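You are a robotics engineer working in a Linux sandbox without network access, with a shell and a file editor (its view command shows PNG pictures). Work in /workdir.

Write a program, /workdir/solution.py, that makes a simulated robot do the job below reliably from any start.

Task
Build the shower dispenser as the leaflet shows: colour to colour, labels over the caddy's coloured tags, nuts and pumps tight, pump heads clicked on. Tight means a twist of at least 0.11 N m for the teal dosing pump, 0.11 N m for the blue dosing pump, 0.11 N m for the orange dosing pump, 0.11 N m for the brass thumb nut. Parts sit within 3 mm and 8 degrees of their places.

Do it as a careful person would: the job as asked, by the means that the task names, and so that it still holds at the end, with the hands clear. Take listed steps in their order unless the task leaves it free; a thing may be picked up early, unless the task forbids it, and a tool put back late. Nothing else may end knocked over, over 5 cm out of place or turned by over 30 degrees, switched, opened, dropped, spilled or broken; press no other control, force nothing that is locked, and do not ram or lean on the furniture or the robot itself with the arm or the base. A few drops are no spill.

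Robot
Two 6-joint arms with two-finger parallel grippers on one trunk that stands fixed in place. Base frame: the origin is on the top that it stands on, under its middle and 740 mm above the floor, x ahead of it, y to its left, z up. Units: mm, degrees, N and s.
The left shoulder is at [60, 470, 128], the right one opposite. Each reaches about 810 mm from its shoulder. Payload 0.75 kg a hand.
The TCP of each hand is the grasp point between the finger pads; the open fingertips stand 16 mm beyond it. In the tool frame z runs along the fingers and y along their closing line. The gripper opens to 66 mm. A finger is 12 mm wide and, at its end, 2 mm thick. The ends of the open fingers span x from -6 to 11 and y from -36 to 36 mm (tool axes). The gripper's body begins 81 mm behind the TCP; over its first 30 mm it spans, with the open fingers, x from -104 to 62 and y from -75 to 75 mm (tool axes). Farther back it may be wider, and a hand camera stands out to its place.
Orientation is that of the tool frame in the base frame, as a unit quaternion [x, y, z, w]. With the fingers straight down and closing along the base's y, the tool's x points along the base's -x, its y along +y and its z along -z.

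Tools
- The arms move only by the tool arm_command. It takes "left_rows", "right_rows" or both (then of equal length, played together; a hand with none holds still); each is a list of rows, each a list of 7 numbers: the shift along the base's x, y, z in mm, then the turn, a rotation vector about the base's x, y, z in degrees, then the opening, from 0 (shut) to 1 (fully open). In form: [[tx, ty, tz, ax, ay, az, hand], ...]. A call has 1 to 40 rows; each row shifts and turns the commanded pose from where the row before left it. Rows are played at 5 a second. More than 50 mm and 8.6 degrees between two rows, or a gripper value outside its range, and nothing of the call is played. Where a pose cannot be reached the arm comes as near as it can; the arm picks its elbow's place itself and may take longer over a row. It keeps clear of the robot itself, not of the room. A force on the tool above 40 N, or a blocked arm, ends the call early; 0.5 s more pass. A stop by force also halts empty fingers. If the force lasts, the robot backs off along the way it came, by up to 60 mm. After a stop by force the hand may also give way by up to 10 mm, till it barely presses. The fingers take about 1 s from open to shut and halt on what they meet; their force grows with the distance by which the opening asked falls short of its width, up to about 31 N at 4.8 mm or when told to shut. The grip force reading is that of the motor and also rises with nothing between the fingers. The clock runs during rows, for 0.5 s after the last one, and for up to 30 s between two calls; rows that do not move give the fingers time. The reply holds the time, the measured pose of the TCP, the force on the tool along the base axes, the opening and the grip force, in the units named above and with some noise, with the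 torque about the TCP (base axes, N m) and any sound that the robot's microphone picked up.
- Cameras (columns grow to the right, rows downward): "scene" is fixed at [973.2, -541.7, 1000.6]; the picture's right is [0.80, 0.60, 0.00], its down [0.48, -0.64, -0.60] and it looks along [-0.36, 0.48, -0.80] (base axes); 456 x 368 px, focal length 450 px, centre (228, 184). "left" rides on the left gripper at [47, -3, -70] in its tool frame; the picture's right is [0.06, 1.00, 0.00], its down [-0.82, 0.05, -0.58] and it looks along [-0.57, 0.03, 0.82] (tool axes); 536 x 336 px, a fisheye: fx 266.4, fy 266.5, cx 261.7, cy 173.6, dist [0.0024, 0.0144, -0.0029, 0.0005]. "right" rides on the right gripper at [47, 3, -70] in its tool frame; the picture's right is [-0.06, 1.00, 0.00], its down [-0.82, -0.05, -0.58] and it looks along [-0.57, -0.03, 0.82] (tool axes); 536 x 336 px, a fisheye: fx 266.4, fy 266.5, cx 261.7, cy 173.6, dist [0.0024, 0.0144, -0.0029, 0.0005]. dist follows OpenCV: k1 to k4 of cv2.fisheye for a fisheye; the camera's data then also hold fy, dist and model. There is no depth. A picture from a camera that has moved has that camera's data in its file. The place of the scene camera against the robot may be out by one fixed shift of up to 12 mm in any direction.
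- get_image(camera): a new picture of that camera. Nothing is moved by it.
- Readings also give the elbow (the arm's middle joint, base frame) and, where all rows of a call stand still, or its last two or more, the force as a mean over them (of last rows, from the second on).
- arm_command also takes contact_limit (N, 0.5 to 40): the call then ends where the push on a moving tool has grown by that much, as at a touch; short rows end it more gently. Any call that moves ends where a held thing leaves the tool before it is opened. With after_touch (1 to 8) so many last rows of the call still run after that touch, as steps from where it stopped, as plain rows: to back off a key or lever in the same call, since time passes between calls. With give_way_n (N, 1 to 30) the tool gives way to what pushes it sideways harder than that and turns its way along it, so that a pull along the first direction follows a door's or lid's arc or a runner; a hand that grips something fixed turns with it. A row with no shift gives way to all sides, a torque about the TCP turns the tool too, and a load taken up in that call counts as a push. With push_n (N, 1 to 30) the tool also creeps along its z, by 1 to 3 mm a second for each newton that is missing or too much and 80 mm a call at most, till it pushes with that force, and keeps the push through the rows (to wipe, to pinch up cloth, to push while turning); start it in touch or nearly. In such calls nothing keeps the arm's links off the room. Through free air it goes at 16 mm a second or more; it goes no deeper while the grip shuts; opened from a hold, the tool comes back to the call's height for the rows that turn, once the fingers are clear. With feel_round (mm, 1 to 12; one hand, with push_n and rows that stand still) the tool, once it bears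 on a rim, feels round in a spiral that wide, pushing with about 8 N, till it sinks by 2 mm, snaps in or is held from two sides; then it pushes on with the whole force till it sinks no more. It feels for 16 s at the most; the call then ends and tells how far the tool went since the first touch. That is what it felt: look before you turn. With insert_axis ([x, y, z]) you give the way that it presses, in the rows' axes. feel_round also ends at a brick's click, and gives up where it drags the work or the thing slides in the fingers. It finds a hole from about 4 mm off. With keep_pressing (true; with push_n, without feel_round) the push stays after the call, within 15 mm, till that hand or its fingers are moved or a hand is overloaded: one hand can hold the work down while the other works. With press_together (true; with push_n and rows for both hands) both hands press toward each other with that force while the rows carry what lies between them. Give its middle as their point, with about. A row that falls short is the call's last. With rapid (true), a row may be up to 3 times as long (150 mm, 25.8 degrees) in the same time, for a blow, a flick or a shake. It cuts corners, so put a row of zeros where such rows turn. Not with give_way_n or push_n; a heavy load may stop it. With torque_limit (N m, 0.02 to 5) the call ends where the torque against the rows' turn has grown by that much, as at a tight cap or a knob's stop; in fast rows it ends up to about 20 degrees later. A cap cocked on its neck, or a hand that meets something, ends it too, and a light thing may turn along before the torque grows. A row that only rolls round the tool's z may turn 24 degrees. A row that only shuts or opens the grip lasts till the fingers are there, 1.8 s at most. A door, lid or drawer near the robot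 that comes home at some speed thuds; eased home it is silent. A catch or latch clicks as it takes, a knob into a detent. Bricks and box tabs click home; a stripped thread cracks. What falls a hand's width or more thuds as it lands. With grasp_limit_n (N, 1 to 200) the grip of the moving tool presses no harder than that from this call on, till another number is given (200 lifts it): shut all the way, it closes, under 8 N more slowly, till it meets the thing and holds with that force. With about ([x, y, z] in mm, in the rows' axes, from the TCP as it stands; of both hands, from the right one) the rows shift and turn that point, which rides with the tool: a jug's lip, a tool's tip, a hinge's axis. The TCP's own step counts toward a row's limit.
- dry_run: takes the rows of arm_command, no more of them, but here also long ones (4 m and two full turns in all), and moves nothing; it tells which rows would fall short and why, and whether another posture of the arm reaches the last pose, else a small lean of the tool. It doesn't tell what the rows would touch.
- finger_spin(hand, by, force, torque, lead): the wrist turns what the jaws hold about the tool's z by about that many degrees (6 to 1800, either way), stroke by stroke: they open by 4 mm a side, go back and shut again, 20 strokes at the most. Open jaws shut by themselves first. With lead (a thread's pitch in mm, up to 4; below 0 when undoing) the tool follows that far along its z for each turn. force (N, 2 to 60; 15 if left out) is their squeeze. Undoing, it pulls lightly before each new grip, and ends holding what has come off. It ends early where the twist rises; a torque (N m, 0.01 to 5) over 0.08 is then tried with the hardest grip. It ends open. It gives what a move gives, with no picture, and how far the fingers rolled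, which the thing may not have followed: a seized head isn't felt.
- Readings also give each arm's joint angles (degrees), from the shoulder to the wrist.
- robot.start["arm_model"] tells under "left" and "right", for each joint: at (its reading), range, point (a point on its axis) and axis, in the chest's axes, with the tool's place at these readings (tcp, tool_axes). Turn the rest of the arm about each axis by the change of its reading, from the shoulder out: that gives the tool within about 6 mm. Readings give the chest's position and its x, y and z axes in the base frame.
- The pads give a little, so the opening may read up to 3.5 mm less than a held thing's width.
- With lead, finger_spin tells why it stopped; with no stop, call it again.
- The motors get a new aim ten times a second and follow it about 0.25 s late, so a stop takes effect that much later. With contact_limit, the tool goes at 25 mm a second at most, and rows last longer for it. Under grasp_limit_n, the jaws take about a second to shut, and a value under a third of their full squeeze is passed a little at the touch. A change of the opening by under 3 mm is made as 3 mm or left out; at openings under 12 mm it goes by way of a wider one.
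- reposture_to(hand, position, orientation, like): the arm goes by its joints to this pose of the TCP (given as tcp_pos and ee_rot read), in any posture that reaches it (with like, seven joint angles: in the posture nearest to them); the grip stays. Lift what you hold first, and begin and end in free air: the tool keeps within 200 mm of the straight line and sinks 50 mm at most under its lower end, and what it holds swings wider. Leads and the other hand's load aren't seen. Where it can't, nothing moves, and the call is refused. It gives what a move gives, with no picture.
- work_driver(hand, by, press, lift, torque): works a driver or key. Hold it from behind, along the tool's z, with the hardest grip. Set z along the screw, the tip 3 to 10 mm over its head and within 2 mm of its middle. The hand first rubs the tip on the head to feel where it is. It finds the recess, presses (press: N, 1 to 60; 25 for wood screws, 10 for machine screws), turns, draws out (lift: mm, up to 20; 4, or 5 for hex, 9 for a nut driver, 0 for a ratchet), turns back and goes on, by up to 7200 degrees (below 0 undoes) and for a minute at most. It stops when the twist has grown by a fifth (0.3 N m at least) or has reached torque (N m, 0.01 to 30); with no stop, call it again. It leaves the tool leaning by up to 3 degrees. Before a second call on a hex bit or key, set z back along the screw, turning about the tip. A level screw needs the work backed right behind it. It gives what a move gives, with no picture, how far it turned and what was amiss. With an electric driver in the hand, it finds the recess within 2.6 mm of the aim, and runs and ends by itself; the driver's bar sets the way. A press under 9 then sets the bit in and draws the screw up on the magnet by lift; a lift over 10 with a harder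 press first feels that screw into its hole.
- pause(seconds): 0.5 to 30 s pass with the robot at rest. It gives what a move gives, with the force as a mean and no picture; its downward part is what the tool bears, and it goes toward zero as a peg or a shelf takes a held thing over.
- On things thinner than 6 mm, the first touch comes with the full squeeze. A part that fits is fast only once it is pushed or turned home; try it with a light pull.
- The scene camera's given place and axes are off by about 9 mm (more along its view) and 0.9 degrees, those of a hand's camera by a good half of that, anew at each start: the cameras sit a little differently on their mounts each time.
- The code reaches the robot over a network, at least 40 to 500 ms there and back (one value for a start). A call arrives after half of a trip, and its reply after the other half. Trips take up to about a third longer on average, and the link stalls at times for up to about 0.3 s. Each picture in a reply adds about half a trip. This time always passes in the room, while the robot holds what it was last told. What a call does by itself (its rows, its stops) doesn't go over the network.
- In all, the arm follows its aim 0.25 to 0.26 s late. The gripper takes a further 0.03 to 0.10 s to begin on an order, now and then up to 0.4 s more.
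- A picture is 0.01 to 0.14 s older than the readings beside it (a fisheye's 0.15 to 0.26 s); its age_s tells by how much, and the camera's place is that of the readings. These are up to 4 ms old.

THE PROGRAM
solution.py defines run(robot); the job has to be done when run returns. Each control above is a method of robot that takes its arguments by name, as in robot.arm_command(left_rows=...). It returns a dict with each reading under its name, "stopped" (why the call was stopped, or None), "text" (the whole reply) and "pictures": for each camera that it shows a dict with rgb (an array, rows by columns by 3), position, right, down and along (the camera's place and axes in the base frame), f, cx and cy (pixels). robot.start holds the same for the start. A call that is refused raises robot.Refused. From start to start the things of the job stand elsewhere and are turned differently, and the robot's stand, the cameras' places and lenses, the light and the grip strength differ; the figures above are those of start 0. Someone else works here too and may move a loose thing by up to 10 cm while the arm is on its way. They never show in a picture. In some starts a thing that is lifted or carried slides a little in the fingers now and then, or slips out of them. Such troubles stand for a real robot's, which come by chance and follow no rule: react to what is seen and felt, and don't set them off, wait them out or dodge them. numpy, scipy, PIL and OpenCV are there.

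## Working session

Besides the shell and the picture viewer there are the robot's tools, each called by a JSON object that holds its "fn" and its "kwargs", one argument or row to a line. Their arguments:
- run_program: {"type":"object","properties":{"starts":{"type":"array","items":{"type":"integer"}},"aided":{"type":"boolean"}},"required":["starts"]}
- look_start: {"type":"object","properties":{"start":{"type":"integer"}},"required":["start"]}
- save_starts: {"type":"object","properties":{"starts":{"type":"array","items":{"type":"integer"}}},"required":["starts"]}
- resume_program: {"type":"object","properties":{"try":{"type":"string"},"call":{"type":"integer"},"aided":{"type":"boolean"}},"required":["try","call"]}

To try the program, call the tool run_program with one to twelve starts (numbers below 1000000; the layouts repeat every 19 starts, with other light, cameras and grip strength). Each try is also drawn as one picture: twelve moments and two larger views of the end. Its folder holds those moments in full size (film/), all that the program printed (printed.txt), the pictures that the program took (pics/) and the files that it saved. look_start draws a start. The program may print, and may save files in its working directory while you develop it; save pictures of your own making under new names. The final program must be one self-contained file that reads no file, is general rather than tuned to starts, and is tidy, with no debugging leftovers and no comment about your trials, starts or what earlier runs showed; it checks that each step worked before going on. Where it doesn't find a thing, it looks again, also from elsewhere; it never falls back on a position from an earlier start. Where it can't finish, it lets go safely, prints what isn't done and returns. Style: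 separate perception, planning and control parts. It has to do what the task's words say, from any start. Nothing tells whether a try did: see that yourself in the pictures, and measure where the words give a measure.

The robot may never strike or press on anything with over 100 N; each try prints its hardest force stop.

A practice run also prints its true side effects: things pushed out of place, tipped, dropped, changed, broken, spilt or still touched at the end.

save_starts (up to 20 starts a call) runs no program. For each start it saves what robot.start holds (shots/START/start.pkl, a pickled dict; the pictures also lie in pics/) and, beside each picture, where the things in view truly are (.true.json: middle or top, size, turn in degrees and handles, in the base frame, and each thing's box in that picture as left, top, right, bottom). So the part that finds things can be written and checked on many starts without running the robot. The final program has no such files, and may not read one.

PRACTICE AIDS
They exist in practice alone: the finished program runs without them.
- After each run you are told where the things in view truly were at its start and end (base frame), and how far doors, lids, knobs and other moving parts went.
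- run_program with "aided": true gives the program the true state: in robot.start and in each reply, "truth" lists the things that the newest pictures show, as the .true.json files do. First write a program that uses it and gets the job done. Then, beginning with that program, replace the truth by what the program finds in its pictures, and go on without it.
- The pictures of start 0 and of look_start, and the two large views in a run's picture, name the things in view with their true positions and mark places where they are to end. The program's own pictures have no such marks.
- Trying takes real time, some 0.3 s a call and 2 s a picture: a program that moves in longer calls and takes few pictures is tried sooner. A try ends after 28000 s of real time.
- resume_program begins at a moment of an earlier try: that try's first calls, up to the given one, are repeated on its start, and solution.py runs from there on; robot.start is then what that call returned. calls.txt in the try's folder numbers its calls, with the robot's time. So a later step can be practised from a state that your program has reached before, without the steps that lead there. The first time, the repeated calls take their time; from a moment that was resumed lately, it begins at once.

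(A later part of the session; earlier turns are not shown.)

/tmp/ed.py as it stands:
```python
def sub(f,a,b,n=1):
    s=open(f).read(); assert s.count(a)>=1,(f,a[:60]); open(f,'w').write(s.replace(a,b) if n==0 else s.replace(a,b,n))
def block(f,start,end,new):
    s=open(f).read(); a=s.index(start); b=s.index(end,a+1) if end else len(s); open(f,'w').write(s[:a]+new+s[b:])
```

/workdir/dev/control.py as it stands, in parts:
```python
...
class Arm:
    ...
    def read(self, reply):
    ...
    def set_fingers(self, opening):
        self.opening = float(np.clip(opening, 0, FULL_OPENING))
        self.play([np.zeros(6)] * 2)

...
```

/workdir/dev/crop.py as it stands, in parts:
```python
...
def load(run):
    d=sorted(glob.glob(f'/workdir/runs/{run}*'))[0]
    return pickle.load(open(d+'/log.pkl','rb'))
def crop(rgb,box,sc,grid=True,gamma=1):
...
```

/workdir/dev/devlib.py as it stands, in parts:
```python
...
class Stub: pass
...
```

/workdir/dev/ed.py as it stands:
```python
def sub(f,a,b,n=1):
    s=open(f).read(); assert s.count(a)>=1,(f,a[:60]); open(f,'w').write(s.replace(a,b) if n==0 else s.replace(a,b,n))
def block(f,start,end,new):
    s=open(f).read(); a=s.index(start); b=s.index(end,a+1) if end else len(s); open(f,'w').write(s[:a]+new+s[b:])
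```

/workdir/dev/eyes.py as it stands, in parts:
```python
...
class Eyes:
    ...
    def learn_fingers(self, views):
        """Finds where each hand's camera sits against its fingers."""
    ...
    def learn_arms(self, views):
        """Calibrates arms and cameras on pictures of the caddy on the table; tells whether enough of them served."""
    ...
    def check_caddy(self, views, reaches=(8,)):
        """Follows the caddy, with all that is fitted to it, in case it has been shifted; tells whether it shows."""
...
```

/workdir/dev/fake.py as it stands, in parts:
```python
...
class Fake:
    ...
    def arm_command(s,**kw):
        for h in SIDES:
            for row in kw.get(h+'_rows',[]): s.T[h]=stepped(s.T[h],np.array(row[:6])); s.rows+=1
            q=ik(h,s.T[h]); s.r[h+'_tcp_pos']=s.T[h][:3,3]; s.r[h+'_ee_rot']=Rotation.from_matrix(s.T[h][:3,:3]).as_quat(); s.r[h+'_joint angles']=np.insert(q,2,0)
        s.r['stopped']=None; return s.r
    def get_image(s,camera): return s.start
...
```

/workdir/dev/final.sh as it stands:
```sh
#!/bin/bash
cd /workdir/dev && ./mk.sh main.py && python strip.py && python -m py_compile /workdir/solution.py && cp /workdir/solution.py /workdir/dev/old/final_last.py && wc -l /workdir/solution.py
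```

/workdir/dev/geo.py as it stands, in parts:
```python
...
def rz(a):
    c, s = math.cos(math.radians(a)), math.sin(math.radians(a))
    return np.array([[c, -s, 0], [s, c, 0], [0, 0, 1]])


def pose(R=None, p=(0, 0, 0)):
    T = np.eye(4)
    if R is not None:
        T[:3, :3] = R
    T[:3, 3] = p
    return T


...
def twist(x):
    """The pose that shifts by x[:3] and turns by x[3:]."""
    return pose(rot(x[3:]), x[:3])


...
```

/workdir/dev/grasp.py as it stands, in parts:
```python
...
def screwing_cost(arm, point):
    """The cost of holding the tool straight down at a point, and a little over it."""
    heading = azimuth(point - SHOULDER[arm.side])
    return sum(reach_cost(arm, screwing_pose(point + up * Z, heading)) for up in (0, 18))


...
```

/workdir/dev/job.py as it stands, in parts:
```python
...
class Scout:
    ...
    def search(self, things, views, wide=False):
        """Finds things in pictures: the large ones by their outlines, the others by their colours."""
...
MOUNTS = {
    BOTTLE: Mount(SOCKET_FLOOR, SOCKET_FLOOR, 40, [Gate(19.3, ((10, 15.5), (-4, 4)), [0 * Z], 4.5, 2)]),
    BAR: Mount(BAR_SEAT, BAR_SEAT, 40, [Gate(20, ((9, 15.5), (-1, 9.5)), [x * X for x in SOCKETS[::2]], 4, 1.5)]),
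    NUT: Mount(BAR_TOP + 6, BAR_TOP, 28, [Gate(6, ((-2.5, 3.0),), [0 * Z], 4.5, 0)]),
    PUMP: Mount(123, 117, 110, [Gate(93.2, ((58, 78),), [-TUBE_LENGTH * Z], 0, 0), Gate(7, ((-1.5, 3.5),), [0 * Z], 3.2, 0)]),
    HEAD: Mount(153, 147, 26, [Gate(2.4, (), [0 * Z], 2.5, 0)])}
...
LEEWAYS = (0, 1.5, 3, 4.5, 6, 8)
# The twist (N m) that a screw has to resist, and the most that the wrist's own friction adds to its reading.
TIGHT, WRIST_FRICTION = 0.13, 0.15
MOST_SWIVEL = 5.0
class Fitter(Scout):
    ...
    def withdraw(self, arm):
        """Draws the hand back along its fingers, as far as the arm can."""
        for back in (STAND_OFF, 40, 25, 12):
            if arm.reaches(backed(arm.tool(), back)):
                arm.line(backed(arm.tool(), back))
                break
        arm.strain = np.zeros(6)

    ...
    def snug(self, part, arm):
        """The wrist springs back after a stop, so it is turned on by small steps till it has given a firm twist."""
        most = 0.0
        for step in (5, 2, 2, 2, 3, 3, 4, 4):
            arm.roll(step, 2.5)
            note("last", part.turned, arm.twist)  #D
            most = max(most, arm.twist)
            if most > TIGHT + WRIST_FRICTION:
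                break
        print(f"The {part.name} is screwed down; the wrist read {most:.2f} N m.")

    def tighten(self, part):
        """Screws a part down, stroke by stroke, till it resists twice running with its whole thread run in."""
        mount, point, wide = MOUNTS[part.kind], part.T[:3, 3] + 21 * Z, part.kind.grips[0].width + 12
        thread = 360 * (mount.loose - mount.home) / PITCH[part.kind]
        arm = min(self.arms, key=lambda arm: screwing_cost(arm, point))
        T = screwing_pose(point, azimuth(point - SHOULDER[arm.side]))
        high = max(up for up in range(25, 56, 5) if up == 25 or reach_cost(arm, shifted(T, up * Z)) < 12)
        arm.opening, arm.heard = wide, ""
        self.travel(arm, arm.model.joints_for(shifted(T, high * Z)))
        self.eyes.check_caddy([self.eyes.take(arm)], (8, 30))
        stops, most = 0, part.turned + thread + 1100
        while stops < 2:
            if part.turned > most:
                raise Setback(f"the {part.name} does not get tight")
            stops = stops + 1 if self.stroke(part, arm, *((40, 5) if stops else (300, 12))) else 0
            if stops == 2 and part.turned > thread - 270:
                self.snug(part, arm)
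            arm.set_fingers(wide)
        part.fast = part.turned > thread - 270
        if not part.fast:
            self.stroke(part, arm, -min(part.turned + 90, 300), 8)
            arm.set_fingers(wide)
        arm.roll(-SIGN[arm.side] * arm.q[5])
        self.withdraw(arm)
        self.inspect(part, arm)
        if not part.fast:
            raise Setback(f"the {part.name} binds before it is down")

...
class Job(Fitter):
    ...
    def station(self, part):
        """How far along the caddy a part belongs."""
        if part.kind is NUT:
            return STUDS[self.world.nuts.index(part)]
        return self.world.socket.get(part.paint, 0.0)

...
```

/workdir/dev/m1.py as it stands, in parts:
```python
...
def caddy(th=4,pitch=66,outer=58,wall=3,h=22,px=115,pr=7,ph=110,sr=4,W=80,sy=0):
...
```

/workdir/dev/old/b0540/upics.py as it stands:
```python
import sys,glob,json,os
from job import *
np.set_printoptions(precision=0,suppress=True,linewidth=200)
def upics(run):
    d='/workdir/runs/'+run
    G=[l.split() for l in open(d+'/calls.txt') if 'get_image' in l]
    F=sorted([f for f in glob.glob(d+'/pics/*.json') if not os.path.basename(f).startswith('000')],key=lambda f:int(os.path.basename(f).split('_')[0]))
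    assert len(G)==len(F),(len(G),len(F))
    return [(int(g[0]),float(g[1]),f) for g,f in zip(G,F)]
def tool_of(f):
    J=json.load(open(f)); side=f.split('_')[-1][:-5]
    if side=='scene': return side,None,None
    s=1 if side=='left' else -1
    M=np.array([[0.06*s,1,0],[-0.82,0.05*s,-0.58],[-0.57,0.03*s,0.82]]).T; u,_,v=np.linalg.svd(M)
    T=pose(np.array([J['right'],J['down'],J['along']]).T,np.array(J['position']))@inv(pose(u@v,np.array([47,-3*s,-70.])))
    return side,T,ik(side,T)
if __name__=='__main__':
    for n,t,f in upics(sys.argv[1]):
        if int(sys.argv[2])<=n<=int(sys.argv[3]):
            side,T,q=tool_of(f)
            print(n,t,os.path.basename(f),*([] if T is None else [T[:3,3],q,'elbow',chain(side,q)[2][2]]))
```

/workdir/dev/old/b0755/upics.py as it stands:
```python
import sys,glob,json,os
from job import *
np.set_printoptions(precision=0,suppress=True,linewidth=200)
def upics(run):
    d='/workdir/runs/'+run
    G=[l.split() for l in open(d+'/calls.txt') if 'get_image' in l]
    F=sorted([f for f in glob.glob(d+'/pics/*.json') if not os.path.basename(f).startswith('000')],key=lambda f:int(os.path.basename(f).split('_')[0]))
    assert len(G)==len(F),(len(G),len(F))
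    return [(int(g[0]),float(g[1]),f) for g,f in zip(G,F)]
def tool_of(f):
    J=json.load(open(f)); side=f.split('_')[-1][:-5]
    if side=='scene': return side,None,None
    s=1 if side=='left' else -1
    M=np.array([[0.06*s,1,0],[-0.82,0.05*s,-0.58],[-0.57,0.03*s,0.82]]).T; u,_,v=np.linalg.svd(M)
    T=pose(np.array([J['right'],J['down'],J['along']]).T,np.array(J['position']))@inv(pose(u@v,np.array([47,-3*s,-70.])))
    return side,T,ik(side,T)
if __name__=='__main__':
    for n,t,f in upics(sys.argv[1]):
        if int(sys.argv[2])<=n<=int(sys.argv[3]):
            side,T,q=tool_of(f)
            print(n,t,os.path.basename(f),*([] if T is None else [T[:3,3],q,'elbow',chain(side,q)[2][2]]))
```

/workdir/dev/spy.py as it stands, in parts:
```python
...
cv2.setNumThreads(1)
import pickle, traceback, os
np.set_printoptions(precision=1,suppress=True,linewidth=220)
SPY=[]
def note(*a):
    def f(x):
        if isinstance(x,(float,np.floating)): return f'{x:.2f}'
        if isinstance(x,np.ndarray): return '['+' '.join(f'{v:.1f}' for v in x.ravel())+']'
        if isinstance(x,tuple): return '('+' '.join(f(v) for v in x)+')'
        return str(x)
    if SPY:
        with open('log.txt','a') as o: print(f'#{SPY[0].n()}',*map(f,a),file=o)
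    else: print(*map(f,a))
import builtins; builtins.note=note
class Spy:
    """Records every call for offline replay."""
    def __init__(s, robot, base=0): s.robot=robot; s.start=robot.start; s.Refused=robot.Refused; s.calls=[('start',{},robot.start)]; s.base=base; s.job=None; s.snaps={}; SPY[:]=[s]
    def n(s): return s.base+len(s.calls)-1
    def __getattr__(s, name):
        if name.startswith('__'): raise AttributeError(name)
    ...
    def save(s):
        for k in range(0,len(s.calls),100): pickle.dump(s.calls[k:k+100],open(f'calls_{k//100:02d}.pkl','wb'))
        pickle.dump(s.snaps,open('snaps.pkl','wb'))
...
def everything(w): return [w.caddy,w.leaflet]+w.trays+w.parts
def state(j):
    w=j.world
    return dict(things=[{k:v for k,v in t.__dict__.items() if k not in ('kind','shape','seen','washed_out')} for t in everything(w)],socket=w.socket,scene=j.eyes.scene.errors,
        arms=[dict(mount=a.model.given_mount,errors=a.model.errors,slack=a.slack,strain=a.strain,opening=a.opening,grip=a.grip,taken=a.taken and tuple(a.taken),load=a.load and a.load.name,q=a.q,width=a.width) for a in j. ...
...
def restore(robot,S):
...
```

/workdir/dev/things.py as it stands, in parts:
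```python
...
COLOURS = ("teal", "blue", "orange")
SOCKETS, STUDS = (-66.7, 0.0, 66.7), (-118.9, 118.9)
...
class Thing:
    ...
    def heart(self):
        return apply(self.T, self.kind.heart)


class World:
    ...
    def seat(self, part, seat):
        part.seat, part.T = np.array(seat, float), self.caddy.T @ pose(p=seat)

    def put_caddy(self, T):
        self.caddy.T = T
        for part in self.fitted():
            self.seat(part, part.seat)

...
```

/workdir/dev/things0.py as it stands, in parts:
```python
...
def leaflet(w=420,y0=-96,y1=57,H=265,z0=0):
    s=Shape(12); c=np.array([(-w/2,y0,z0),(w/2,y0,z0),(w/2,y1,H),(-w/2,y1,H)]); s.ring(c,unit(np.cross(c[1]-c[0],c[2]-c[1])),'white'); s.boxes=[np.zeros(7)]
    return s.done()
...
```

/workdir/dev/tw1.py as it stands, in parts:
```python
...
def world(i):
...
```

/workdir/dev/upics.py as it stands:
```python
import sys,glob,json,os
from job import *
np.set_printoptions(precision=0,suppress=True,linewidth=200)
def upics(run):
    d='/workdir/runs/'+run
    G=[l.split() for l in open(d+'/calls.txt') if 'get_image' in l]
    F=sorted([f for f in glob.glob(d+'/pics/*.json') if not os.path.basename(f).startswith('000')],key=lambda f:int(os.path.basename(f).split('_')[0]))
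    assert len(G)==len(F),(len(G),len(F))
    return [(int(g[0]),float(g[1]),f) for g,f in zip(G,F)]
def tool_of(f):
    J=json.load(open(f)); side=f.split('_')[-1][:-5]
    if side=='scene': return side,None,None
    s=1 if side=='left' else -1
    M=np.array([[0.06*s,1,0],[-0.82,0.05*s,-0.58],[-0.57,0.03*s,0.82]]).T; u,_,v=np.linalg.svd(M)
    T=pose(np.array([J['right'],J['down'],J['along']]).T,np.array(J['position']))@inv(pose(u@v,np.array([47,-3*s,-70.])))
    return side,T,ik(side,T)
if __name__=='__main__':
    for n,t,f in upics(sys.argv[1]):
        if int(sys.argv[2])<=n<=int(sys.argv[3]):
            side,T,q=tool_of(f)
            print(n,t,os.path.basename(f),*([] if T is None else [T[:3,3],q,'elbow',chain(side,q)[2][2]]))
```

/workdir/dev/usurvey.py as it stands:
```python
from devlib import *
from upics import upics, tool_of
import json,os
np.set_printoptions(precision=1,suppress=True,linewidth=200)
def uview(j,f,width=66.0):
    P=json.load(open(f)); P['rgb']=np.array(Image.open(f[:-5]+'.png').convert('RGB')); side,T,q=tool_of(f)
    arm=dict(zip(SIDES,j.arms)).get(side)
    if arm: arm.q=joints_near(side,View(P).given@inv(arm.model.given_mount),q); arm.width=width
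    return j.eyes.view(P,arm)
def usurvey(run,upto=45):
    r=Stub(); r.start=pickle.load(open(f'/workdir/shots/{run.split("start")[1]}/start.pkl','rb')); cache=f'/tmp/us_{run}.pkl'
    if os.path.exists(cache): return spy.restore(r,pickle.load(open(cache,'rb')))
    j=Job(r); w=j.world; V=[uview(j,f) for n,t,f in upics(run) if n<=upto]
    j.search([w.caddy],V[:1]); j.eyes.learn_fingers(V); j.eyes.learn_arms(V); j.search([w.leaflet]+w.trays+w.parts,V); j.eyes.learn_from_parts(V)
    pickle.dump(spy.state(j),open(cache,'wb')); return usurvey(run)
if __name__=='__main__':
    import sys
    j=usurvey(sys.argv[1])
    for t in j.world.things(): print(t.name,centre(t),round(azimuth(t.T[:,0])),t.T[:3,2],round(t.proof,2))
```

View /tmp/m.png

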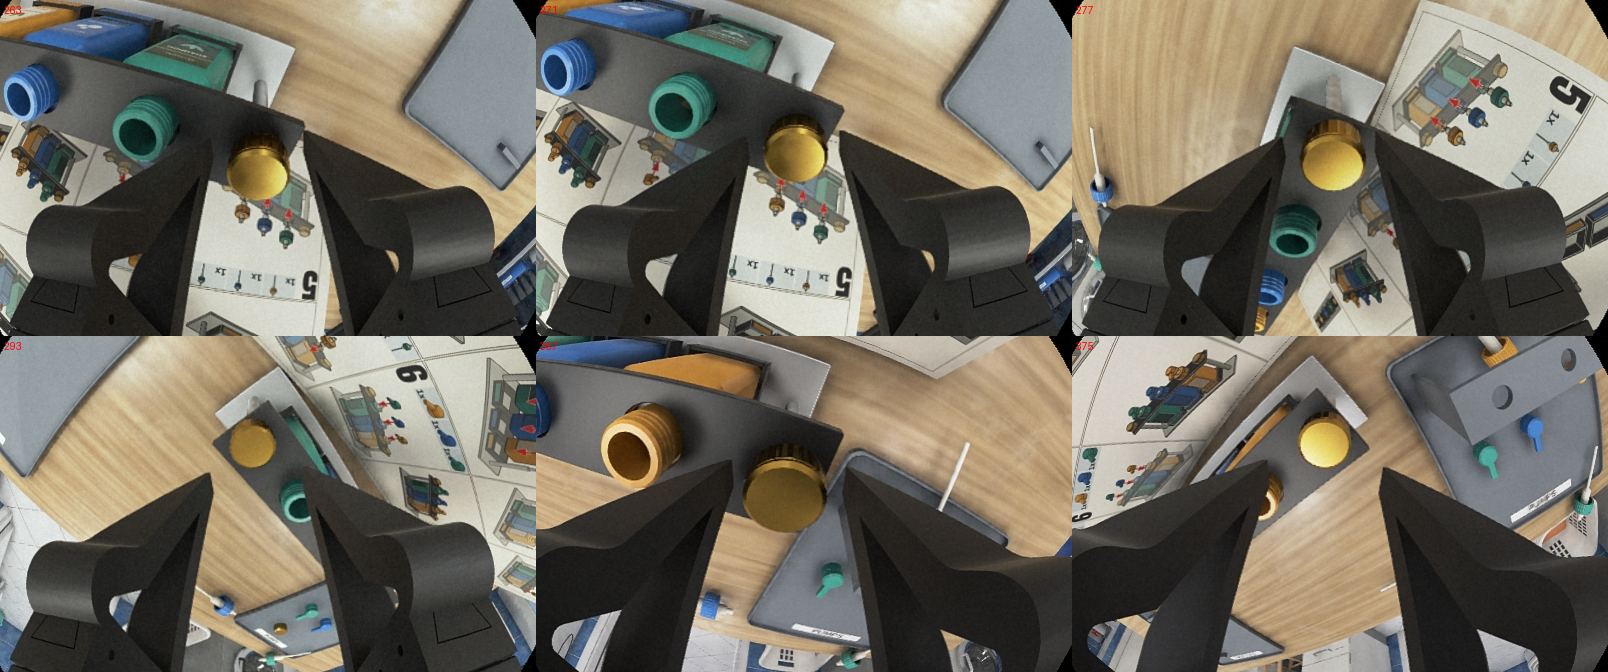

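```bash
cd /workdir && cat > solution.py <<'EOF'
import numpy as np
from scipy.spatial.transform import Rotation
def run(robot):
    st={'r':robot.start}
    def axis(): return Rotation.from_quat(st['r']['right_ee_rot']).as_matrix()[:,2]
    def show(tag,pic=False):
        r=st['r']; t=''
        if pic:
            p=robot.get_image(camera='right'); t=[(x['name'][:9],x['centre'],x['yaw']) for x in p.get('truth',[]) if ('nut' in x['name'] and x['centre'][2]>100) or 'caddy' in x['name']]
        print(tag,'twist',round(-axis()@r['right_wrist_torque'],3),'q6',r['right_joint angles'][6],'w',r['right_gripper_width'],'F',r['right_force'],'ff',r['right_finger_force'],(r.get('stopped') or '')[:40],t)
    def go(angle,n,hand,**kw):
        st['r']=robot.arm_command(right_rows=[[0,0,0,*(angle/n*axis()).tolist(),hand]]*n+[[0,0,0,0,0,0,hand]],**kw)
    show('start',True)
    go(40,8,0,torque_limit=0.13); show('stroke',True)
    for k,s in enumerate((5,2,2,2,3,3,4,4)):
        go(s,1+(s>2.5),0); show('snug',k in(0,3,7))
    for again in range(2):
        go(0,1,37.6/66); show('open'); go(-30,2,37.6/66); show('back'); go(6,3,37.6/66); show('free forward')
        go(0,1,0); show('shut',True)
        for k in range(8):
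            go(2,1,0); show('probe',True)
            if -axis()@st['r']['right_wrist_torque']>0.36: break
EOF
```

```text
(no output)
```

{"fn": "resume_program", "kwargs": {
  "try": "053_start1028",
  "call": 281,
  "aided": true
}}

```text
start 1028: the program ran to its end; ended at 746 s after 56 calls; force stops 0; side effects: caddy nut1 is still touched; picture: runs/054_start1028/film.png
truly, at the start (base frame, mm): dispenser caddy middle [490.0, -34.0, 64.0], turned 84.0 degrees; teal pump bottle middle [591.0, -297.0, 65.0], turned 84.0 degrees; blue pump bottle middle [502.0, -294.0, 65.0], turned 101.0 degrees; orange pump bottle middle [428.0, -280.0, 65.0], turned 84.0 degrees; locking bar middle [509.0, -409.0, 19.0], turned 174.0 degrees; teal dosing pump middle [641.0, 376.0, 16.0], turned 66.0 degrees; teal pump head middle [505.0, 252.0, 13.0], turned 85.0 degrees; blue dosing pump middle [496.0, 158.0, 15.0], turned -89.0 degrees; blue pump head middle [510.0, 317.0, 13.0], turned 85.0 degrees; orange dosing pump middle [376.0, 305.0, 19.0], turned -168.0 degrees; orange pump head middle [480.0, 415.0, 13.0], turned 165.0 degrees; brass thumb nut middle [576.0, 272.0, 12.0], turned 85.0 degrees; brass thumb nut middle [583.0, 351.0, 12.0], turned 85.0 degrees; pump parts tray middle [505.0, 318.0, 49.0], turned 85.0 degrees; dispenser leaflet middle [218.0, 31.0, 133.0], turned 96.0 degrees; pump bottle tray middle [516.0, -340.0, 8.0], turned 84.0 degrees
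truly, at the end (base frame, mm): dispenser caddy middle [362.0, 36.0, 64.0], turned 88.0 degrees; teal pump bottle middle [360.0, -30.0, 70.0], turned 88.0 degrees; blue pump bottle middle [362.0, 36.0, 70.0], turned 88.0 degrees; orange pump bottle middle [365.0, 102.0, 70.0], turned 88.0 degrees; locking bar middle [363.0, 36.0, 113.0], turned 88.0 degrees; teal dosing pump middle [653.0, 385.0, 16.0], turned 66.0 degrees; teal pump head middle [512.0, 251.0, 13.0], turned 85.0 degrees; blue dosing pump middle [605.0, 103.0, 15.0], turned 177.0 degrees; blue pump head middle [518.0, 316.0, 13.0], turned 85.0 degrees; orange dosing pump middle [384.0, 305.0, 20.0], turned 104.0 degrees; orange pump head middle [488.0, 414.0, 13.0], turned 165.0 degrees; brass thumb nut middle [584.0, 270.0, 12.0], turned 85.0 degrees; brass thumb nut middle [358.0, -82.0, 124.0], turned 103.0 degrees; dispenser leaflet middle [211.0, 32.0, 133.0], turned 94.0 degrees; pump bottle tray middle [516.0, -340.0, 8.0], turned 84.0 degrees; pump parts tray middle [512.0, 317.0, 49.0], turned 85.0 degrees
 36.0, 64.0], 88.0), ('brass thu', [358.0, -82.0, 124.0], 132.0)]
probe twist 0.081 q6 -9.7 w 25.1 F [-0.6, -1.1, -0.8] ff 32.9  [('dispenser', [362.0, 36.0, 64.0], 88.0), ('brass thu', [358.0, -82.0, 124.0], 129.0)]
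probe twist 0.098 q6 -7.9 w 25.1 F [1.9, 2.5, 2.9] ff 33.1  [('dispenser', [362.0, 36.0, 64.0], 88.0), ('brass thu', [358.0, -82.0, 124.0], 127.0)]
probe twist 0.069 q6 -5.9 w 25.1 F [2.4, 2.3, 5.5] ff 33.0  [('dispenser', [362.0, 36.0, 64.0], 88.0), ('brass thu', [358.0, -82.0, 124.0], 125.0)]
probe twist 0.05 q6 -3.8 w 25.1 F [1.8, 2.4, 4.3] ff 32.9  [('dispenser', [362.0, 36.0, 64.0], 88.0), ('brass thu', [358.0, -82.0, 124.0], 123.0)]
probe twist 0.055 q6 -1.8 w 25.1 F [0.5, 2.2, 3.2] ff 33.1  [('dispenser', [362.0, 36.0, 64.0], 88.0), ('brass thu', [358.0, -82.0, 124.0], 121.0)]
probe twist 0.061 q6 0.2 w 25.1 F [2.2, 2.6, 4.5] ff 33.2  [('dispenser', [362.0, 36.0, 64.0], 88.0), ('brass thu', [358.0, -82.0, 124.0], 119.0)]
open twist 0.046 q6 0.4 w 38.2 F [2.6, 2.0, 1.0] ff 0.1  
back twist -0.057 q6 -29.5 w 38.2 F [-1.3, -1.7, 0.1] ff 0.0  
free forward twist 0.078 q6 -23.8 w 38.2 F [0.8, 0.4, 0.9] ff 0.2  
shut twist 0.044 q6 -23.7 w 24.6 F [-1.7, -3.5, 0.1] ff 32.9  [('dispenser', [362.0, 36.0, 64.0], 88.0), ('brass thu', [358.0, -82.0, 124.0], 119.0)]
probe twist 0.038 q6 -21.9 w 24.6 F [-2.5, -1.8, -0.1] ff 33.1  [('dispenser', [362.0, 36.0, 64.0], 88.0), ('brass thu', [358.0, -82.0, 124.0], 117.0)]
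probe twist 0.055 q6 -20.1 w 24.6 F [-2.4, -4.4, 0.3] ff 32.7  [('dispenser', [362.0, 36.0, 64.0], 88.0), ('brass thu', [358.0, -82.0, 124.0], 115.0)]
probe twist 0.082 q6 -17.8 w 24.6 F [-1.0, -1.1, -0.4] ff 33.2  [('dispenser', [362.0, 36.0, 64.0], 88.0), ('brass thu', [358.0, -82.0, 124.0], 113.0)]
probe twist 0.062 q6 -16.0 w 24.6 F [0.3, -1.7, -0.4] ff 33.0  [('dispenser', [362.0, 36.0, 64.0], 88.0), ('brass thu', [358.0, -82.0, 124.0], 111.0)]
probe twist 0.042 q6 -13.6 w 24.6 F [-0.7, -1.0, -0.8] ff 32.6  [('dispenser', [362.0, 36.0, 64.0], 88.0), ('brass thu', [358.0, -82.0, 124.0], 108.0)]
probe twist 0.048 q6 -11.7 w 24.6 F [1.8, 1.2, 2.6] ff 33.3  [('dispenser', [362.0, 36.0, 64.0], 88.0), ('brass thu', [358.0, -82.0, 124.0], 107.0)]
probe twist 0.098 q6 -10.1 w 24.6 F [2.5, 2.5, 2.4] ff 33.0  [('dispenser', [362.0, 36.0, 64.0], 88.0), ('brass thu', [358.0, -82.0, 124.0], 105.0)]
probe twist 0.057 q6 -7.9 w 24.6 F [-0.4, -1.1, 1.6] ff 32.9  [('dispenser', [362.0, 36.0, 64.0], 88.0), ('brass thu', [358.0, -82.0, 124.0], 103.0)]
```

```bash
cd /workdir && cp dev/old/final_052.py solution.py; head -14 runs/054_start1028/printed.txt | cut -c1-230; grep -n "beside" dev/*.py | grep -v "^dev/t\|^dev/e_" | cut -c1-170; grep -n "def reach_cost" -A16 dev/plan.py
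```

```text
start twist -0.082 q6 -56.7 w 24.6 F [-0.2, 0.2, -0.7] ff 33.1 stopped in row 3 (right hand): the torqu [('dispenser', [363.0, 36.0, 64.0], 88.0), ('brass thu', [359.0, -82.0, 124.0], -160.0)]
stroke twist 0.079 q6 -16.9 w 24.6 F [-1.4, -2.8, 0.8] ff 33.2  [('dispenser', [362.0, 36.0, 64.0], 88.0), ('brass thu', [358.0, -82.0, 124.0], 160.0)]
snug twist 0.077 q6 -11.9 w 24.6 F [0.4, -1.3, 0.0] ff 32.9  [('dispenser', [362.0, 36.0, 64.0], 88.0), ('brass thu', [358.0, -82.0, 124.0], 155.0)]
snug twist 0.083 q6 -9.8 w 24.6 F [-2.3, -2.7, -0.6] ff 32.6  
snug twist 0.065 q6 -7.9 w 24.6 F [-1.2, -2.7, -0.4] ff 33.5  
snug twist 0.062 q6 -6.1 w 24.6 F [-1.8, -2.4, 0.4] ff 33.0  [('dispenser', [362.0, 36.0, 64.0], 88.0), ('brass thu', [358.0, -82.0, 124.0], 150.0)]
snug twist 0.055 q6 -3.1 w 24.6 F [-1.9, -1.0, -0.5] ff 33.2  
snug twist 0.024 q6 -0.1 w 24.6 F [-1.0, -1.3, -0.9] ff 33.4  
snug twist 0.093 q6 4.2 w 24.6 F [1.6, 1.5, 0.3] ff 32.7  
snug twist 0.066 q6 8.3 w 24.6 F [1.0, 1.3, -0.3] ff 33.3  [('dispenser', [362.0, 36.0, 64.0], 88.0), ('brass thu', [358.0, -82.0, 124.0], 135.0)]
open twist 0.059 q6 8.4 w 37.6 F [-2.4, -2.2, -0.1] ff 0.1  
back twist -0.06 q6 -21.5 w 37.6 F [-2.4, -3.7, -1.4] ff 0.0  
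free forward twist 0.038 q6 -16.0 w 37.6 F [-2.4, -2.4, -0.4] ff 0.1  
shut twist 0.064 q6 -15.7 w 25.1 F [-0.3, -0.1, 1.4] ff 32.8  [('dispenser', [362.0, 36.0, 64.0], 88.0), ('brass thu', [358.0, -82.0, 124.0], 135.0)]
dev/control.py:22:        self.beside = Room([])
dev/control.py:38:        return q is not None and self.beside.upper_arm_gap(self.side, q) > 0
dev/job.py:117:            arm.beside = Room([(world.leaflet.shape, world.leaflet.T)])
dev/plan.py:9:    arm, for a wrist that is nearly straight or bent back, and for an elbow close to what stands beside the arm."""
dev/plan.py:13:    gap = arm.beside.upper_arm_gap(arm.side, q)
dev/spy.py:47:        a.strain=d.get('strain',np.zeros(6)); a.taken=Taken(*d['taken']) if d.get('taken') else d['grip'] is not None and Taken(d['grip'],False,d['width']) 
7:def reach_cost(arm, T):
8-    """For a tool pose, or a stack of them: a cost for coming near the ends of the joints' ranges or the stretched
9-    arm, for a wrist that is nearly straight or bent back, and for an elbow close to what stands beside the arm."""
10-    q = arm.model.rough_joints(T)
11-    low, high = np.array([-150, -90, 42, -65, 30, -145]), np.array([150, 62, 155, 65, 105, 145])
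12-    strain = np.maximum(np.maximum(low - q, q - high), 0).clip(max=45) @ (1, 1, 0.7, 0.2, 0.6, 0.4)
13-    gap = arm.beside.upper_arm_gap(arm.side, q)
14-    return np.where(within_limits(q, 5) & (gap > 0), strain + 2 * np.maximum(18 - gap, 0), NEVER)[()]
15-
16-
17-def ranked(options, surcharge, count=1000):
18-    """The best few of some (cost, option) pairs, as (cost, detail), once surcharge(option), which is dear to work
19-    out, has added its (cost, detail) to them."""
20-    best = []
21-    for cost, option in sorted(options, key=lambda pair: pair[0]):
22-        if cost >= (best[-1][0] if len(best) == count else NEVER):
23-            break
```

{"fn": "save_starts", "kwargs": {
  "starts": [1028]
}}

```text
shots/1028: start.pkl, pics/000_scene.true.json, pics/000_right.true.json, pics/000_left.true.json
```

```bash
cd /workdir/dev && cat > e_aa.py <<'EOF'
from ed import sub
sub('job.py','''        """The wrist springs back after a stop, so it is turned on by small steps till it has given a firm twist."""
''','''        """The wrist springs back after a stop, and may stop on its own friction, so it is turned on by small steps.
        Tells whether the screw has stood a firm twist."""
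''',1)
sub('job.py','''            most = max(most, arm.twist)
            if most > TIGHT + WRIST_FRICTION:
                break
        print(f"The {part.name} is screwed down; the wrist read {most:.2f} N m.")
''','''            part.turned, most = part.turned + step, max(most, arm.twist)
            if most > TIGHT + 1.5 * WRIST_FRICTION:
                break
        firm = most > TIGHT + WRIST_FRICTION
        print(f"The {part.name} is {'tight' if firm else 'not tight yet'}; the wrist read {most:.2f} N m.")
        return firm
''',1)
sub('job.py','''            if stops == 2 and part.turned > thread - 270:
                self.snug(part, arm)
''','''            if stops == 2 and part.turned > thread - 270 and not self.snug(part, arm):
                stops = 0
''',1)
sub('job.py','''till it resists twice running with its whole thread run in."""''','''till its whole thread is run in, it resists twice running, and it stands
        a firm twist."""''',1)
sub('job.py','TIGHT, WRIST_FRICTION = 0.13, 0.15','TIGHT, WRIST_FRICTION = 0.13, 0.10',1)
sub('job.py',"and the most that the wrist's own friction adds to its reading.","and what the wrist's own friction may add to its reading.",1)
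EOF
python e_aa.py && ./final.sh && cp ../solution.py old/final_055.py; grep -n "WRIST_FRICTION" ../solution.py; sed -n 41,70p spy.py; ls m_*.py; cat m_r.py 2>/dev/null | head -20
cat > t_42.py <<'EOF'
from usurvey import *
r=Stub(); r.start=pickle.load(open('/workdir/shots/1028/start.pkl','rb')); j=Job(r); w=j.world; P=upics('053_start1028')
V=[uview(j,f) for n,t,f in P if n<=45]
j.search([w.caddy],V[:1]); j.eyes.learn_fingers(V); j.eyes.learn_arms(V)
off=w.caddy.T[:3,3]*(1,1,0)-(490,-34,0); print(off)
w.leaflet.T=pose(rz(94),off+(211,32,0)); w.put_caddy(pose(rz(88),off+(363,36,0))); w.socket=dict(zip(COLOURS,SOCKETS))
for q in w.bottles+[w.bar,w.nuts[0]]: w.seat(q,(j.station(q),0,MOUNTS[q.kind].home))
print(j.eyes.check_caddy([uview(j,[f for n,t,f in P if n==277][0],37.6)],(8,30)),j.eyes.proof,w.nuts[0].heart()-off)
pickle.dump(spy.state(j),open('/tmp/st1028.pkl','wb'))
EOF
timeout 100 python t_42.py
```

```text
2853 /workdir/solution.py
2313:TIGHT, WRIST_FRICTION = 0.13, 0.10
2607:            if most > TIGHT + 1.5 * WRIST_FRICTION:
2609:        firm = most > TIGHT + WRIST_FRICTION
def restore(robot,S):
    j=Job.__new__(Job); j.robot=robot; j.world=w=World(); j.views=[]; j.sweeps=0; j.arms=[]
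    for t,d in zip(everything(w),S['things']): t.__dict__.update(d); t.fast|=d.get('clicked',False)
    w.socket=S['socket']
    for side,d in zip(SIDES,S['arms']):
        a=Arm.__new__(Arm); a.robot=robot; a.side=side; a.model=ArmModel(side,d['mount']); a.model.errors=d['errors']
        a.strain=d.get('strain',np.zeros(6)); a.taken=Taken(*d['taken']) if d.get('taken') else d['grip'] is not None and Taken(d['grip'],False,d['width']) or None; a.heard=''; a.force=np.zeros(3); a.slack,a.opening,a.grip,a.q,a.width=d['slack'],d['opening'],d['grip'],d['q'],d['width']; a.load=([t for t in everything(w) if t.name==d['load']]+[None])[0]; a.beside=Room([(w.leaflet.shape,w.leaflet.T)] if w.leaflet.T is not None else []); j.arms.append(a)
    j.eyes=Eyes(robot,w,j.arms); j.eyes.scene.errors=S['scene']
    return j
def begin(robot,ck=None):
    j=Job(Spy(robot)) if ck is None else restore(Spy(robot,ck[1]),pickle.load(open(f'/workdir/runs/{ck[0]}/ck_{ck[1]}.pkl','rb')))
    j.robot.job=j
    return j

def rel(j,word,fresh=True):
    """truth of things in the true caddy frame"""
    if fresh: j.robot.get_image(camera='scene')
    c=j.robot.truth('caddy')[0]; C=pose(rz(c[2]),(c[1][0],c[1][1],0))
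    if C[:3,0]@j.world.caddy.T[:3,0]<0: C=C@pose(rz(180))
    return ' | '.join(f"{n} {apply(inv(C),p).round(1)} yaw {wrap(y-azimuth(C[:,0])):.1f} tilt {t}" for n,p,y,t in j.robot.truth(word) or [] if length(apply(inv(C),p)[:2]/(140,45))<1)+f' || caddy {np.round(c[1][:2],1)} {c[2]}'
builtins.rel=rel

TRUE={'locking bar':'locking bar','first nut':'brass thumb nut','second nut':'brass thumb nut','caddy':'dispenser caddy'}
for c in COLOURS: TRUE.update({c+' bottle':c+' pump bottle',c+' pump':c+' dosing pump',c+' pump head':c+' pump head'})
CENTRE={PUMP:(0,0,-23.8),HEAD:(0,-10.3,9),BOTTLE:(0,0,61),BAR:(0,0,3),NUT:(0,0,8),CADDY:(0,0,64)}
def tru(j,part):
    """true origin of a part in the true caddy frame (as if upright), from the newest truth"""
    if not j.robot.start.get('truth'): return ''
    j.robot.get_image(camera='scene')
    c=j.robot.truth('caddy'); T=j.robot.truth(TRUE[part.name])
m_a.py
m_b.py
m_c.py
m_d.py
m_f.py
m_id.py
m_survey.py
arms [7, 7]
[-6.4 -1.7  0. ]
True 0.4215241480545792 [358.7 -82.5 126.4]
```

```bash
cd /workdir/dev && python - <<'EOF'
import re
spy=open('spy.py').read()
ev=re.search(r'^def everything.*?$',spy,re.M).group(0) if re.search(r'^def everything.*?$',spy,re.M) else re.search(r'^everything.*?$',spy,re.M).group(0)
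print(ev)
rs=spy[spy.index('def restore'):spy.index('def begin')]
test='''
import pickle
%s
%s
def run(robot):
    j=restore(robot,pickle.loads(%r)); w=j.world; nut=w.nuts[0]; arm=j.arms[1]
    for a in j.arms: a.read(robot.start)
    nut.turned=2000.0; arm.set_fingers(37.6); j.withdraw(arm)
    real=j.stroke; count=[0]
    def stroke(part,a,angle,pace):
        count[0]+=1
        if count[0]>7: raise SystemError('enough')
        r=real(part,a,3 if count[0]<=2 else angle,pace) or count[0]<=2
        print('stroke',count[0],r,round(part.turned),round(a.twist,2))
        return r
    j.stroke=stroke
    j.tighten(nut); print('fast',nut.fast)
'''%(ev,rs,open('/tmp/st1028.pkl','rb').read())
open('../solution.py','w').write(open('old/final_055.py').read()+test)
EOF
cd .. && python - <<'EOF'
import solution,pickle
j=solution.restore(None,pickle.load(open('/tmp/st1028.pkl','rb'))); print(j.arms[1].side,j.world.nuts[0].seat,[solution.screwing_cost(a,j.world.nuts[0].T[:3,3]+21*solution.Z) for a in j.arms])
EOF
```

```text
def everything(w): return [w.caddy,w.leaflet]+w.trays+w.parts
right [-118.9    0.   116. ] [np.float64(inf), np.float64(0.0)]
```

{"fn": "resume_program", "kwargs": {
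  "try": "053_start1028",
  "call": 281,
  "aided": true
}}

```text
start 1028: the program ran to its end; ended at 753 s after 40 calls; force stops 0; side effects: none; picture: runs/056_start1028/film.png
truly, at the start (base frame, mm): dispenser caddy middle [490.0, -34.0, 64.0], turned 84.0 degrees; teal pump bottle middle [591.0, -297.0, 65.0], turned 84.0 degrees; blue pump bottle middle [502.0, -294.0, 65.0], turned 101.0 degrees; orange pump bottle middle [428.0, -280.0, 65.0], turned 84.0 degrees; locking bar middle [509.0, -409.0, 19.0], turned 174.0 degrees; teal dosing pump middle [641.0, 376.0, 16.0], turned 66.0 degrees; teal pump head middle [505.0, 252.0, 13.0], turned 85.0 degrees; blue dosing pump middle [496.0, 158.0, 15.0], turned -89.0 degrees; blue pump head middle [510.0, 317.0, 13.0], turned 85.0 degrees; orange dosing pump middle [376.0, 305.0, 19.0], turned -168.0 degrees; orange pump head middle [480.0, 415.0, 13.0], turned 165.0 degrees; brass thumb nut middle [576.0, 272.0, 12.0], turned 85.0 degrees; brass thumb nut middle [583.0, 351.0, 12.0], turned 85.0 degrees; pump parts tray middle [505.0, 318.0, 49.0], turned 85.0 degrees; dispenser leaflet middle [218.0, 31.0, 133.0], turned 96.0 degrees; pump bottle tray middle [516.0, -340.0, 8.0], turned 84.0 degrees
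truly, at the end (base frame, mm): dispenser caddy middle [362.0, 36.0, 64.0], turned 88.0 degrees; teal pump bottle middle [360.0, -30.0, 70.0], turned 88.0 degrees; blue pump bottle middle [362.0, 36.0, 70.0], turned 88.0 degrees; orange pump bottle middle [365.0, 103.0, 70.0], turned 88.0 degrees; locking bar middle [363.0, 36.0, 113.0], turned 88.0 degrees; teal dosing pump middle [653.0, 385.0, 16.0], turned 66.0 degrees; teal pump head middle [512.0, 251.0, 13.0], turned 85.0 degrees; blue dosing pump middle [605.0, 103.0, 15.0], turned 177.0 degrees; blue pump head middle [518.0, 316.0, 13.0], turned 85.0 degrees; orange dosing pump middle [384.0, 305.0, 20.0], turned 104.0 degrees; orange pump head middle [488.0, 414.0, 13.0], turned 165.0 degrees; brass thumb nut middle [584.0, 270.0, 12.0], turned 85.0 degrees; brass thumb nut middle [358.0, -82.0, 124.0], turned 81.0 degrees; dispenser leaflet middle [211.0, 32.0, 133.0], turned 94.0 degrees; pump bottle tray middle [516.0, -340.0, 8.0], turned 84.0 degrees; pump parts tray middle [512.0, 317.0, 49.0], turned 85.0 degrees
stroke 1 True 2003 0.07
stroke 2 True 2005 0.08
The first nut is not tight yet; the wrist read 0.09 N m.
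stroke 3 True 2119 -0.22
stroke 4 True 2121 -0.25
The first nut is tight; the wrist read 0.45 N m.
fast True
```

```bash
cd /workdir/dev && ./final.sh; cmp ../solution.py old/final_055.py && echo same; python names.py ../solution.py | grep -v "^unused [a-zA-Z_0-9]* [a-z_]* [0-9]*$"; grep -nE "note\(|tru\(|checkpoint|#D|#R|open\(|pickle|truth" ../solution.py; awk 'length>132' ../solution.py; diff old/final_052.py ../solution.py; cat ends.py; python - <<'EOF'
import glob
from upics import *
from PIL import Image, ImageDraw
runs=['049_start1019','051_start1020','051_start1021','051_start1022','053_start1023','053_start1025','053_start1026','053_start1027']
W=Image.new('RGB',(400*4,400*2))
for k,r in enumerate(runs):
    f=sorted(glob.glob(f'/workdir/runs/{r}/film/*.png'))
    if k==0: print([x.split('/')[-1] for x in f])
EOF
```

```text
2853 /workdir/solution.py
same
unused globals ['run']
unused methods/attrs []
unknown self attrs set()
2312,2313c2312,2313
< # The twist (N m) that a screw has to resist, and the most that the wrist's own friction adds to its reading.
< TIGHT, WRIST_FRICTION = 0.13, 0.15
---
> # The twist (N m) that a screw has to resist, and what the wrist's own friction may add to its reading.
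> TIGHT, WRIST_FRICTION = 0.13, 0.10
2601c2601,2602
<         """The wrist springs back after a stop, so it is turned on by small steps till it has given a firm twist."""
---
>         """The wrist springs back after a stop, and may stop on its own friction, so it is turned on by small steps.
>         Tells whether the screw has stood a firm twist."""
2605,2606c2606,2607
<             most = max(most, arm.twist)
<             if most > TIGHT + WRIST_FRICTION:
---
>             part.turned, most = part.turned + step, max(most, arm.twist)
>             if most > TIGHT + 1.5 * WRIST_FRICTION:
2608c2609,2611
<         print(f"The {part.name} is screwed down; the wrist read {most:.2f} N m.")
---
>         firm = most > TIGHT + WRIST_FRICTION
>         print(f"The {part.name} is {'tight' if firm else 'not tight yet'}; the wrist read {most:.2f} N m.")
>         return firm
2611c2614,2615
<         """Screws a part down, stroke by stroke, till it resists twice running with its whole thread run in."""
---
>         """Screws a part down, stroke by stroke, till its whole thread is run in, it resists twice running, and it stands
>         a firm twist."""
2625,2626c2629,2630
<             if stops == 2 and part.turned > thread - 270:
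<                 self.snug(part, arm)
---
>             if stops == 2 and part.turned > thread - 270 and not self.snug(part, arm):
>                 stops = 0
import sys,glob
from PIL import Image, ImageDraw
D=sorted(glob.glob('/workdir/runs/'+sys.argv[1]+'_*')); W=Image.new('RGB',(1280,480*((len(D)+1)//2)))
for k,d in enumerate(D):
    im=Image.open(sorted(glob.glob(d+'/film/*.png'))[-1]).convert('RGB').crop((200,40,520,280)).resize((640,480),Image.LANCZOS); ImageDraw.Draw(im).text((5,465),d[-9:],fill='red'); W.paste(im,(640*(k%2),480*(k//2)))
W.save('/tmp/ends.png')
['00_0s.png', '01_41s.png', '02_88s.png', '03_162s.png', '04_239s.png', '05_342s.png', '06_488s.png', '07_682s.png', '08_944s.png', '09_1103s.png', '10_1297s.png', '11_1510s.png']
```

```bash
cd /workdir/dev && python - <<'EOF'
import glob
from upics import *
from PIL import Image, ImageDraw
runs=['049_start1019','051_start1020','051_start1021','051_start1022','053_start1023','053_start1025','053_start1026','053_start1027']
W=Image.new('RGB',(402*4,552*2))
for k,r in enumerate(runs):
    f=sorted(glob.glob(f'/workdir/runs/{r}/film/*.png'))[-1]
    im=Image.open(f).convert('RGB').crop((200,40,520,280)).resize((400,300),Image.LANCZOS); ImageDraw.Draw(im).text((5,285),r,fill='red'); W.paste(im,(k%4*402,k//4*552))
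    for n,t,p in upics(r)[::-1]:
        J=json.load(open(p))
        if 'scene' not in p and J['along'][2]>-0.8 and J['along'][0]<-0.3 and J['position'][0]>400: break
    W.paste(Image.open(p[:-5]+'.png').convert('RGB').resize((402,252)),(k%4*402,k//4*552+300))
W.save('/tmp/m.png')
EOF
cd .. && python -c "import solution; print(solution.run)"; head -20 solution.py; tail -14 solution.py; cat runs/049_start1019/printed.txt
```

```text
<function run at 0x7fd15b4ff2e0>
"""Builds the shower dispenser: bottles into the caddy, then the locking bar, its nuts, the pumps and their heads.

The file runs from models (geometry, kinematics, shapes) through perception, planning and control to the job itself.
Things are found by fitting their shapes to the edges in the pictures, and arms and cameras are calibrated on the same
fits. Each step is checked; one that meets a setback is tried again after a new look.
"""

import collections
import copy
import functools
import itertools
import math
import time

import cv2
import numpy as np
from scipy.optimize import linear_sum_assignment
from scipy.spatial.transform import Rotation


            if arm.load:
                self.attempt(self.put_down, arm)
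            self.attempt(self.park, arm)
        left = [part.name for part in self.world.parts if not part.done]
        print(f"Not done: {', '.join(left)}." if left else "The dispenser is built.")


def run(robot):
    job = Job(robot)
    try:
        job.build()
    except Exception as trouble:
        print(f"Giving up: {trouble}.")
    job.finish()
The first nut is screwed down; the wrist read 0.38 N m.
The second nut is screwed down; the wrist read 0.35 N m.
The teal pump is screwed down; the wrist read 0.45 N m.
The blue pump is screwed down; the wrist read 0.44 N m.
The orange pump is screwed down; the wrist read 0.29 N m.
The dispenser is built.
```

View /tmp/m.png

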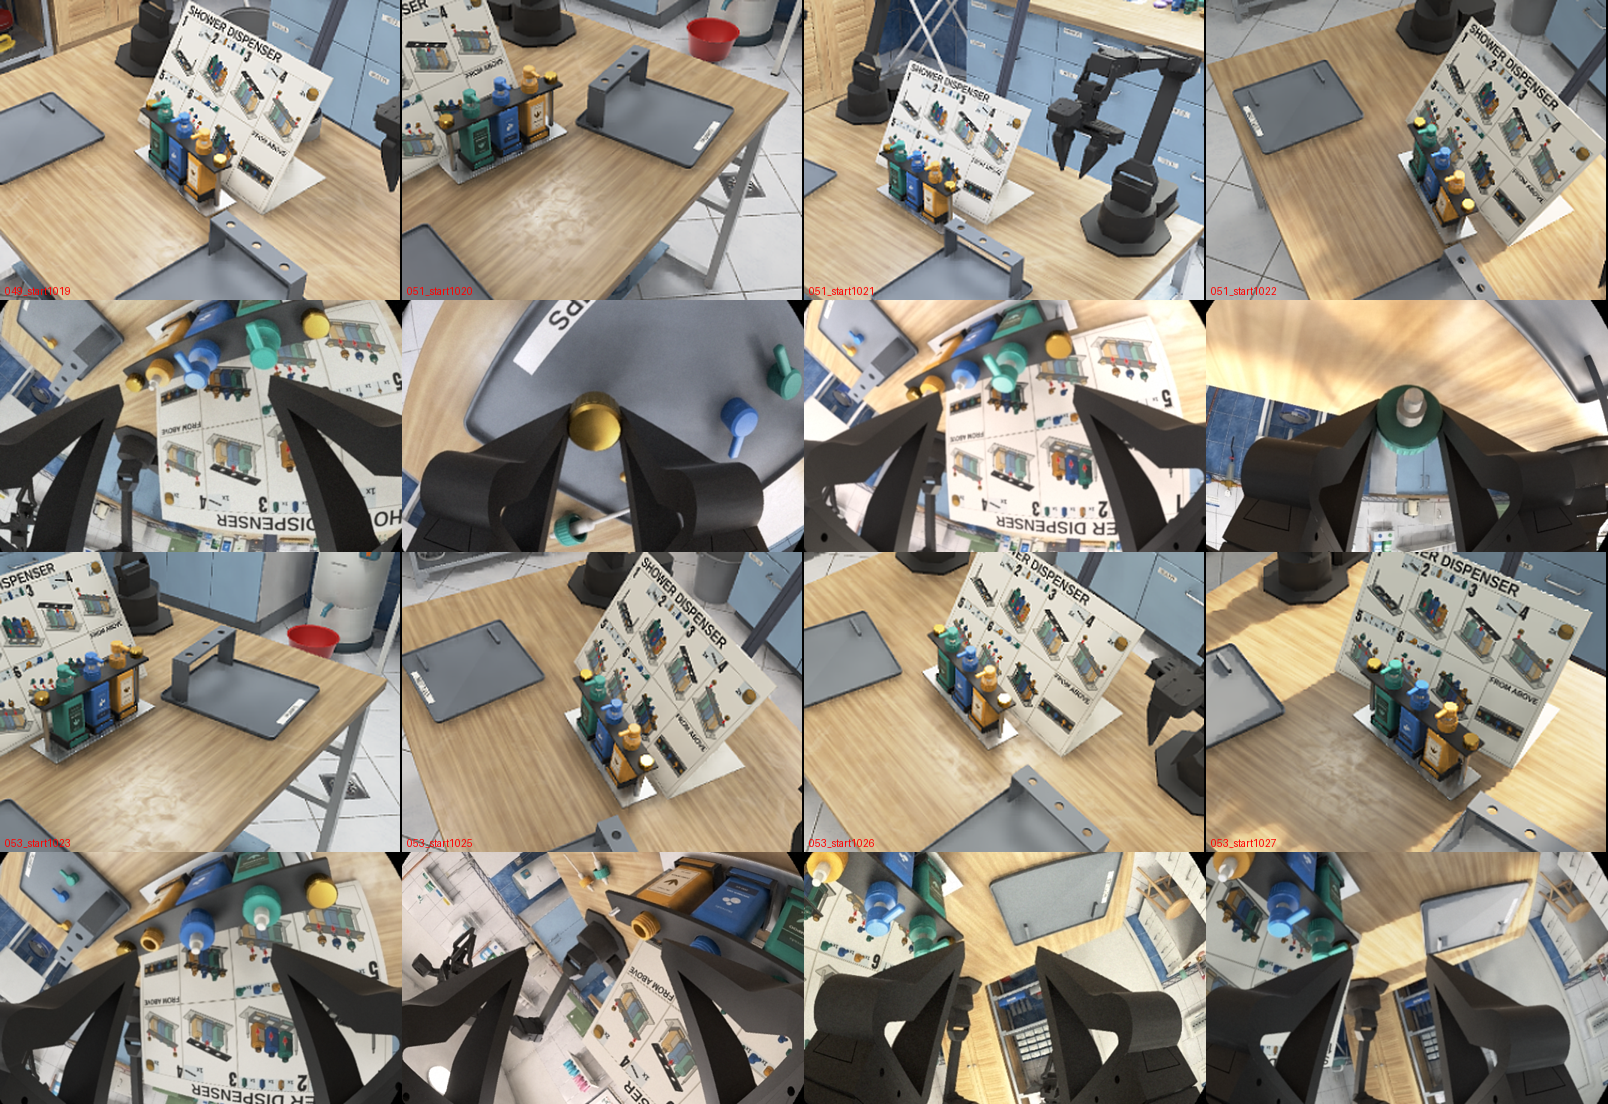

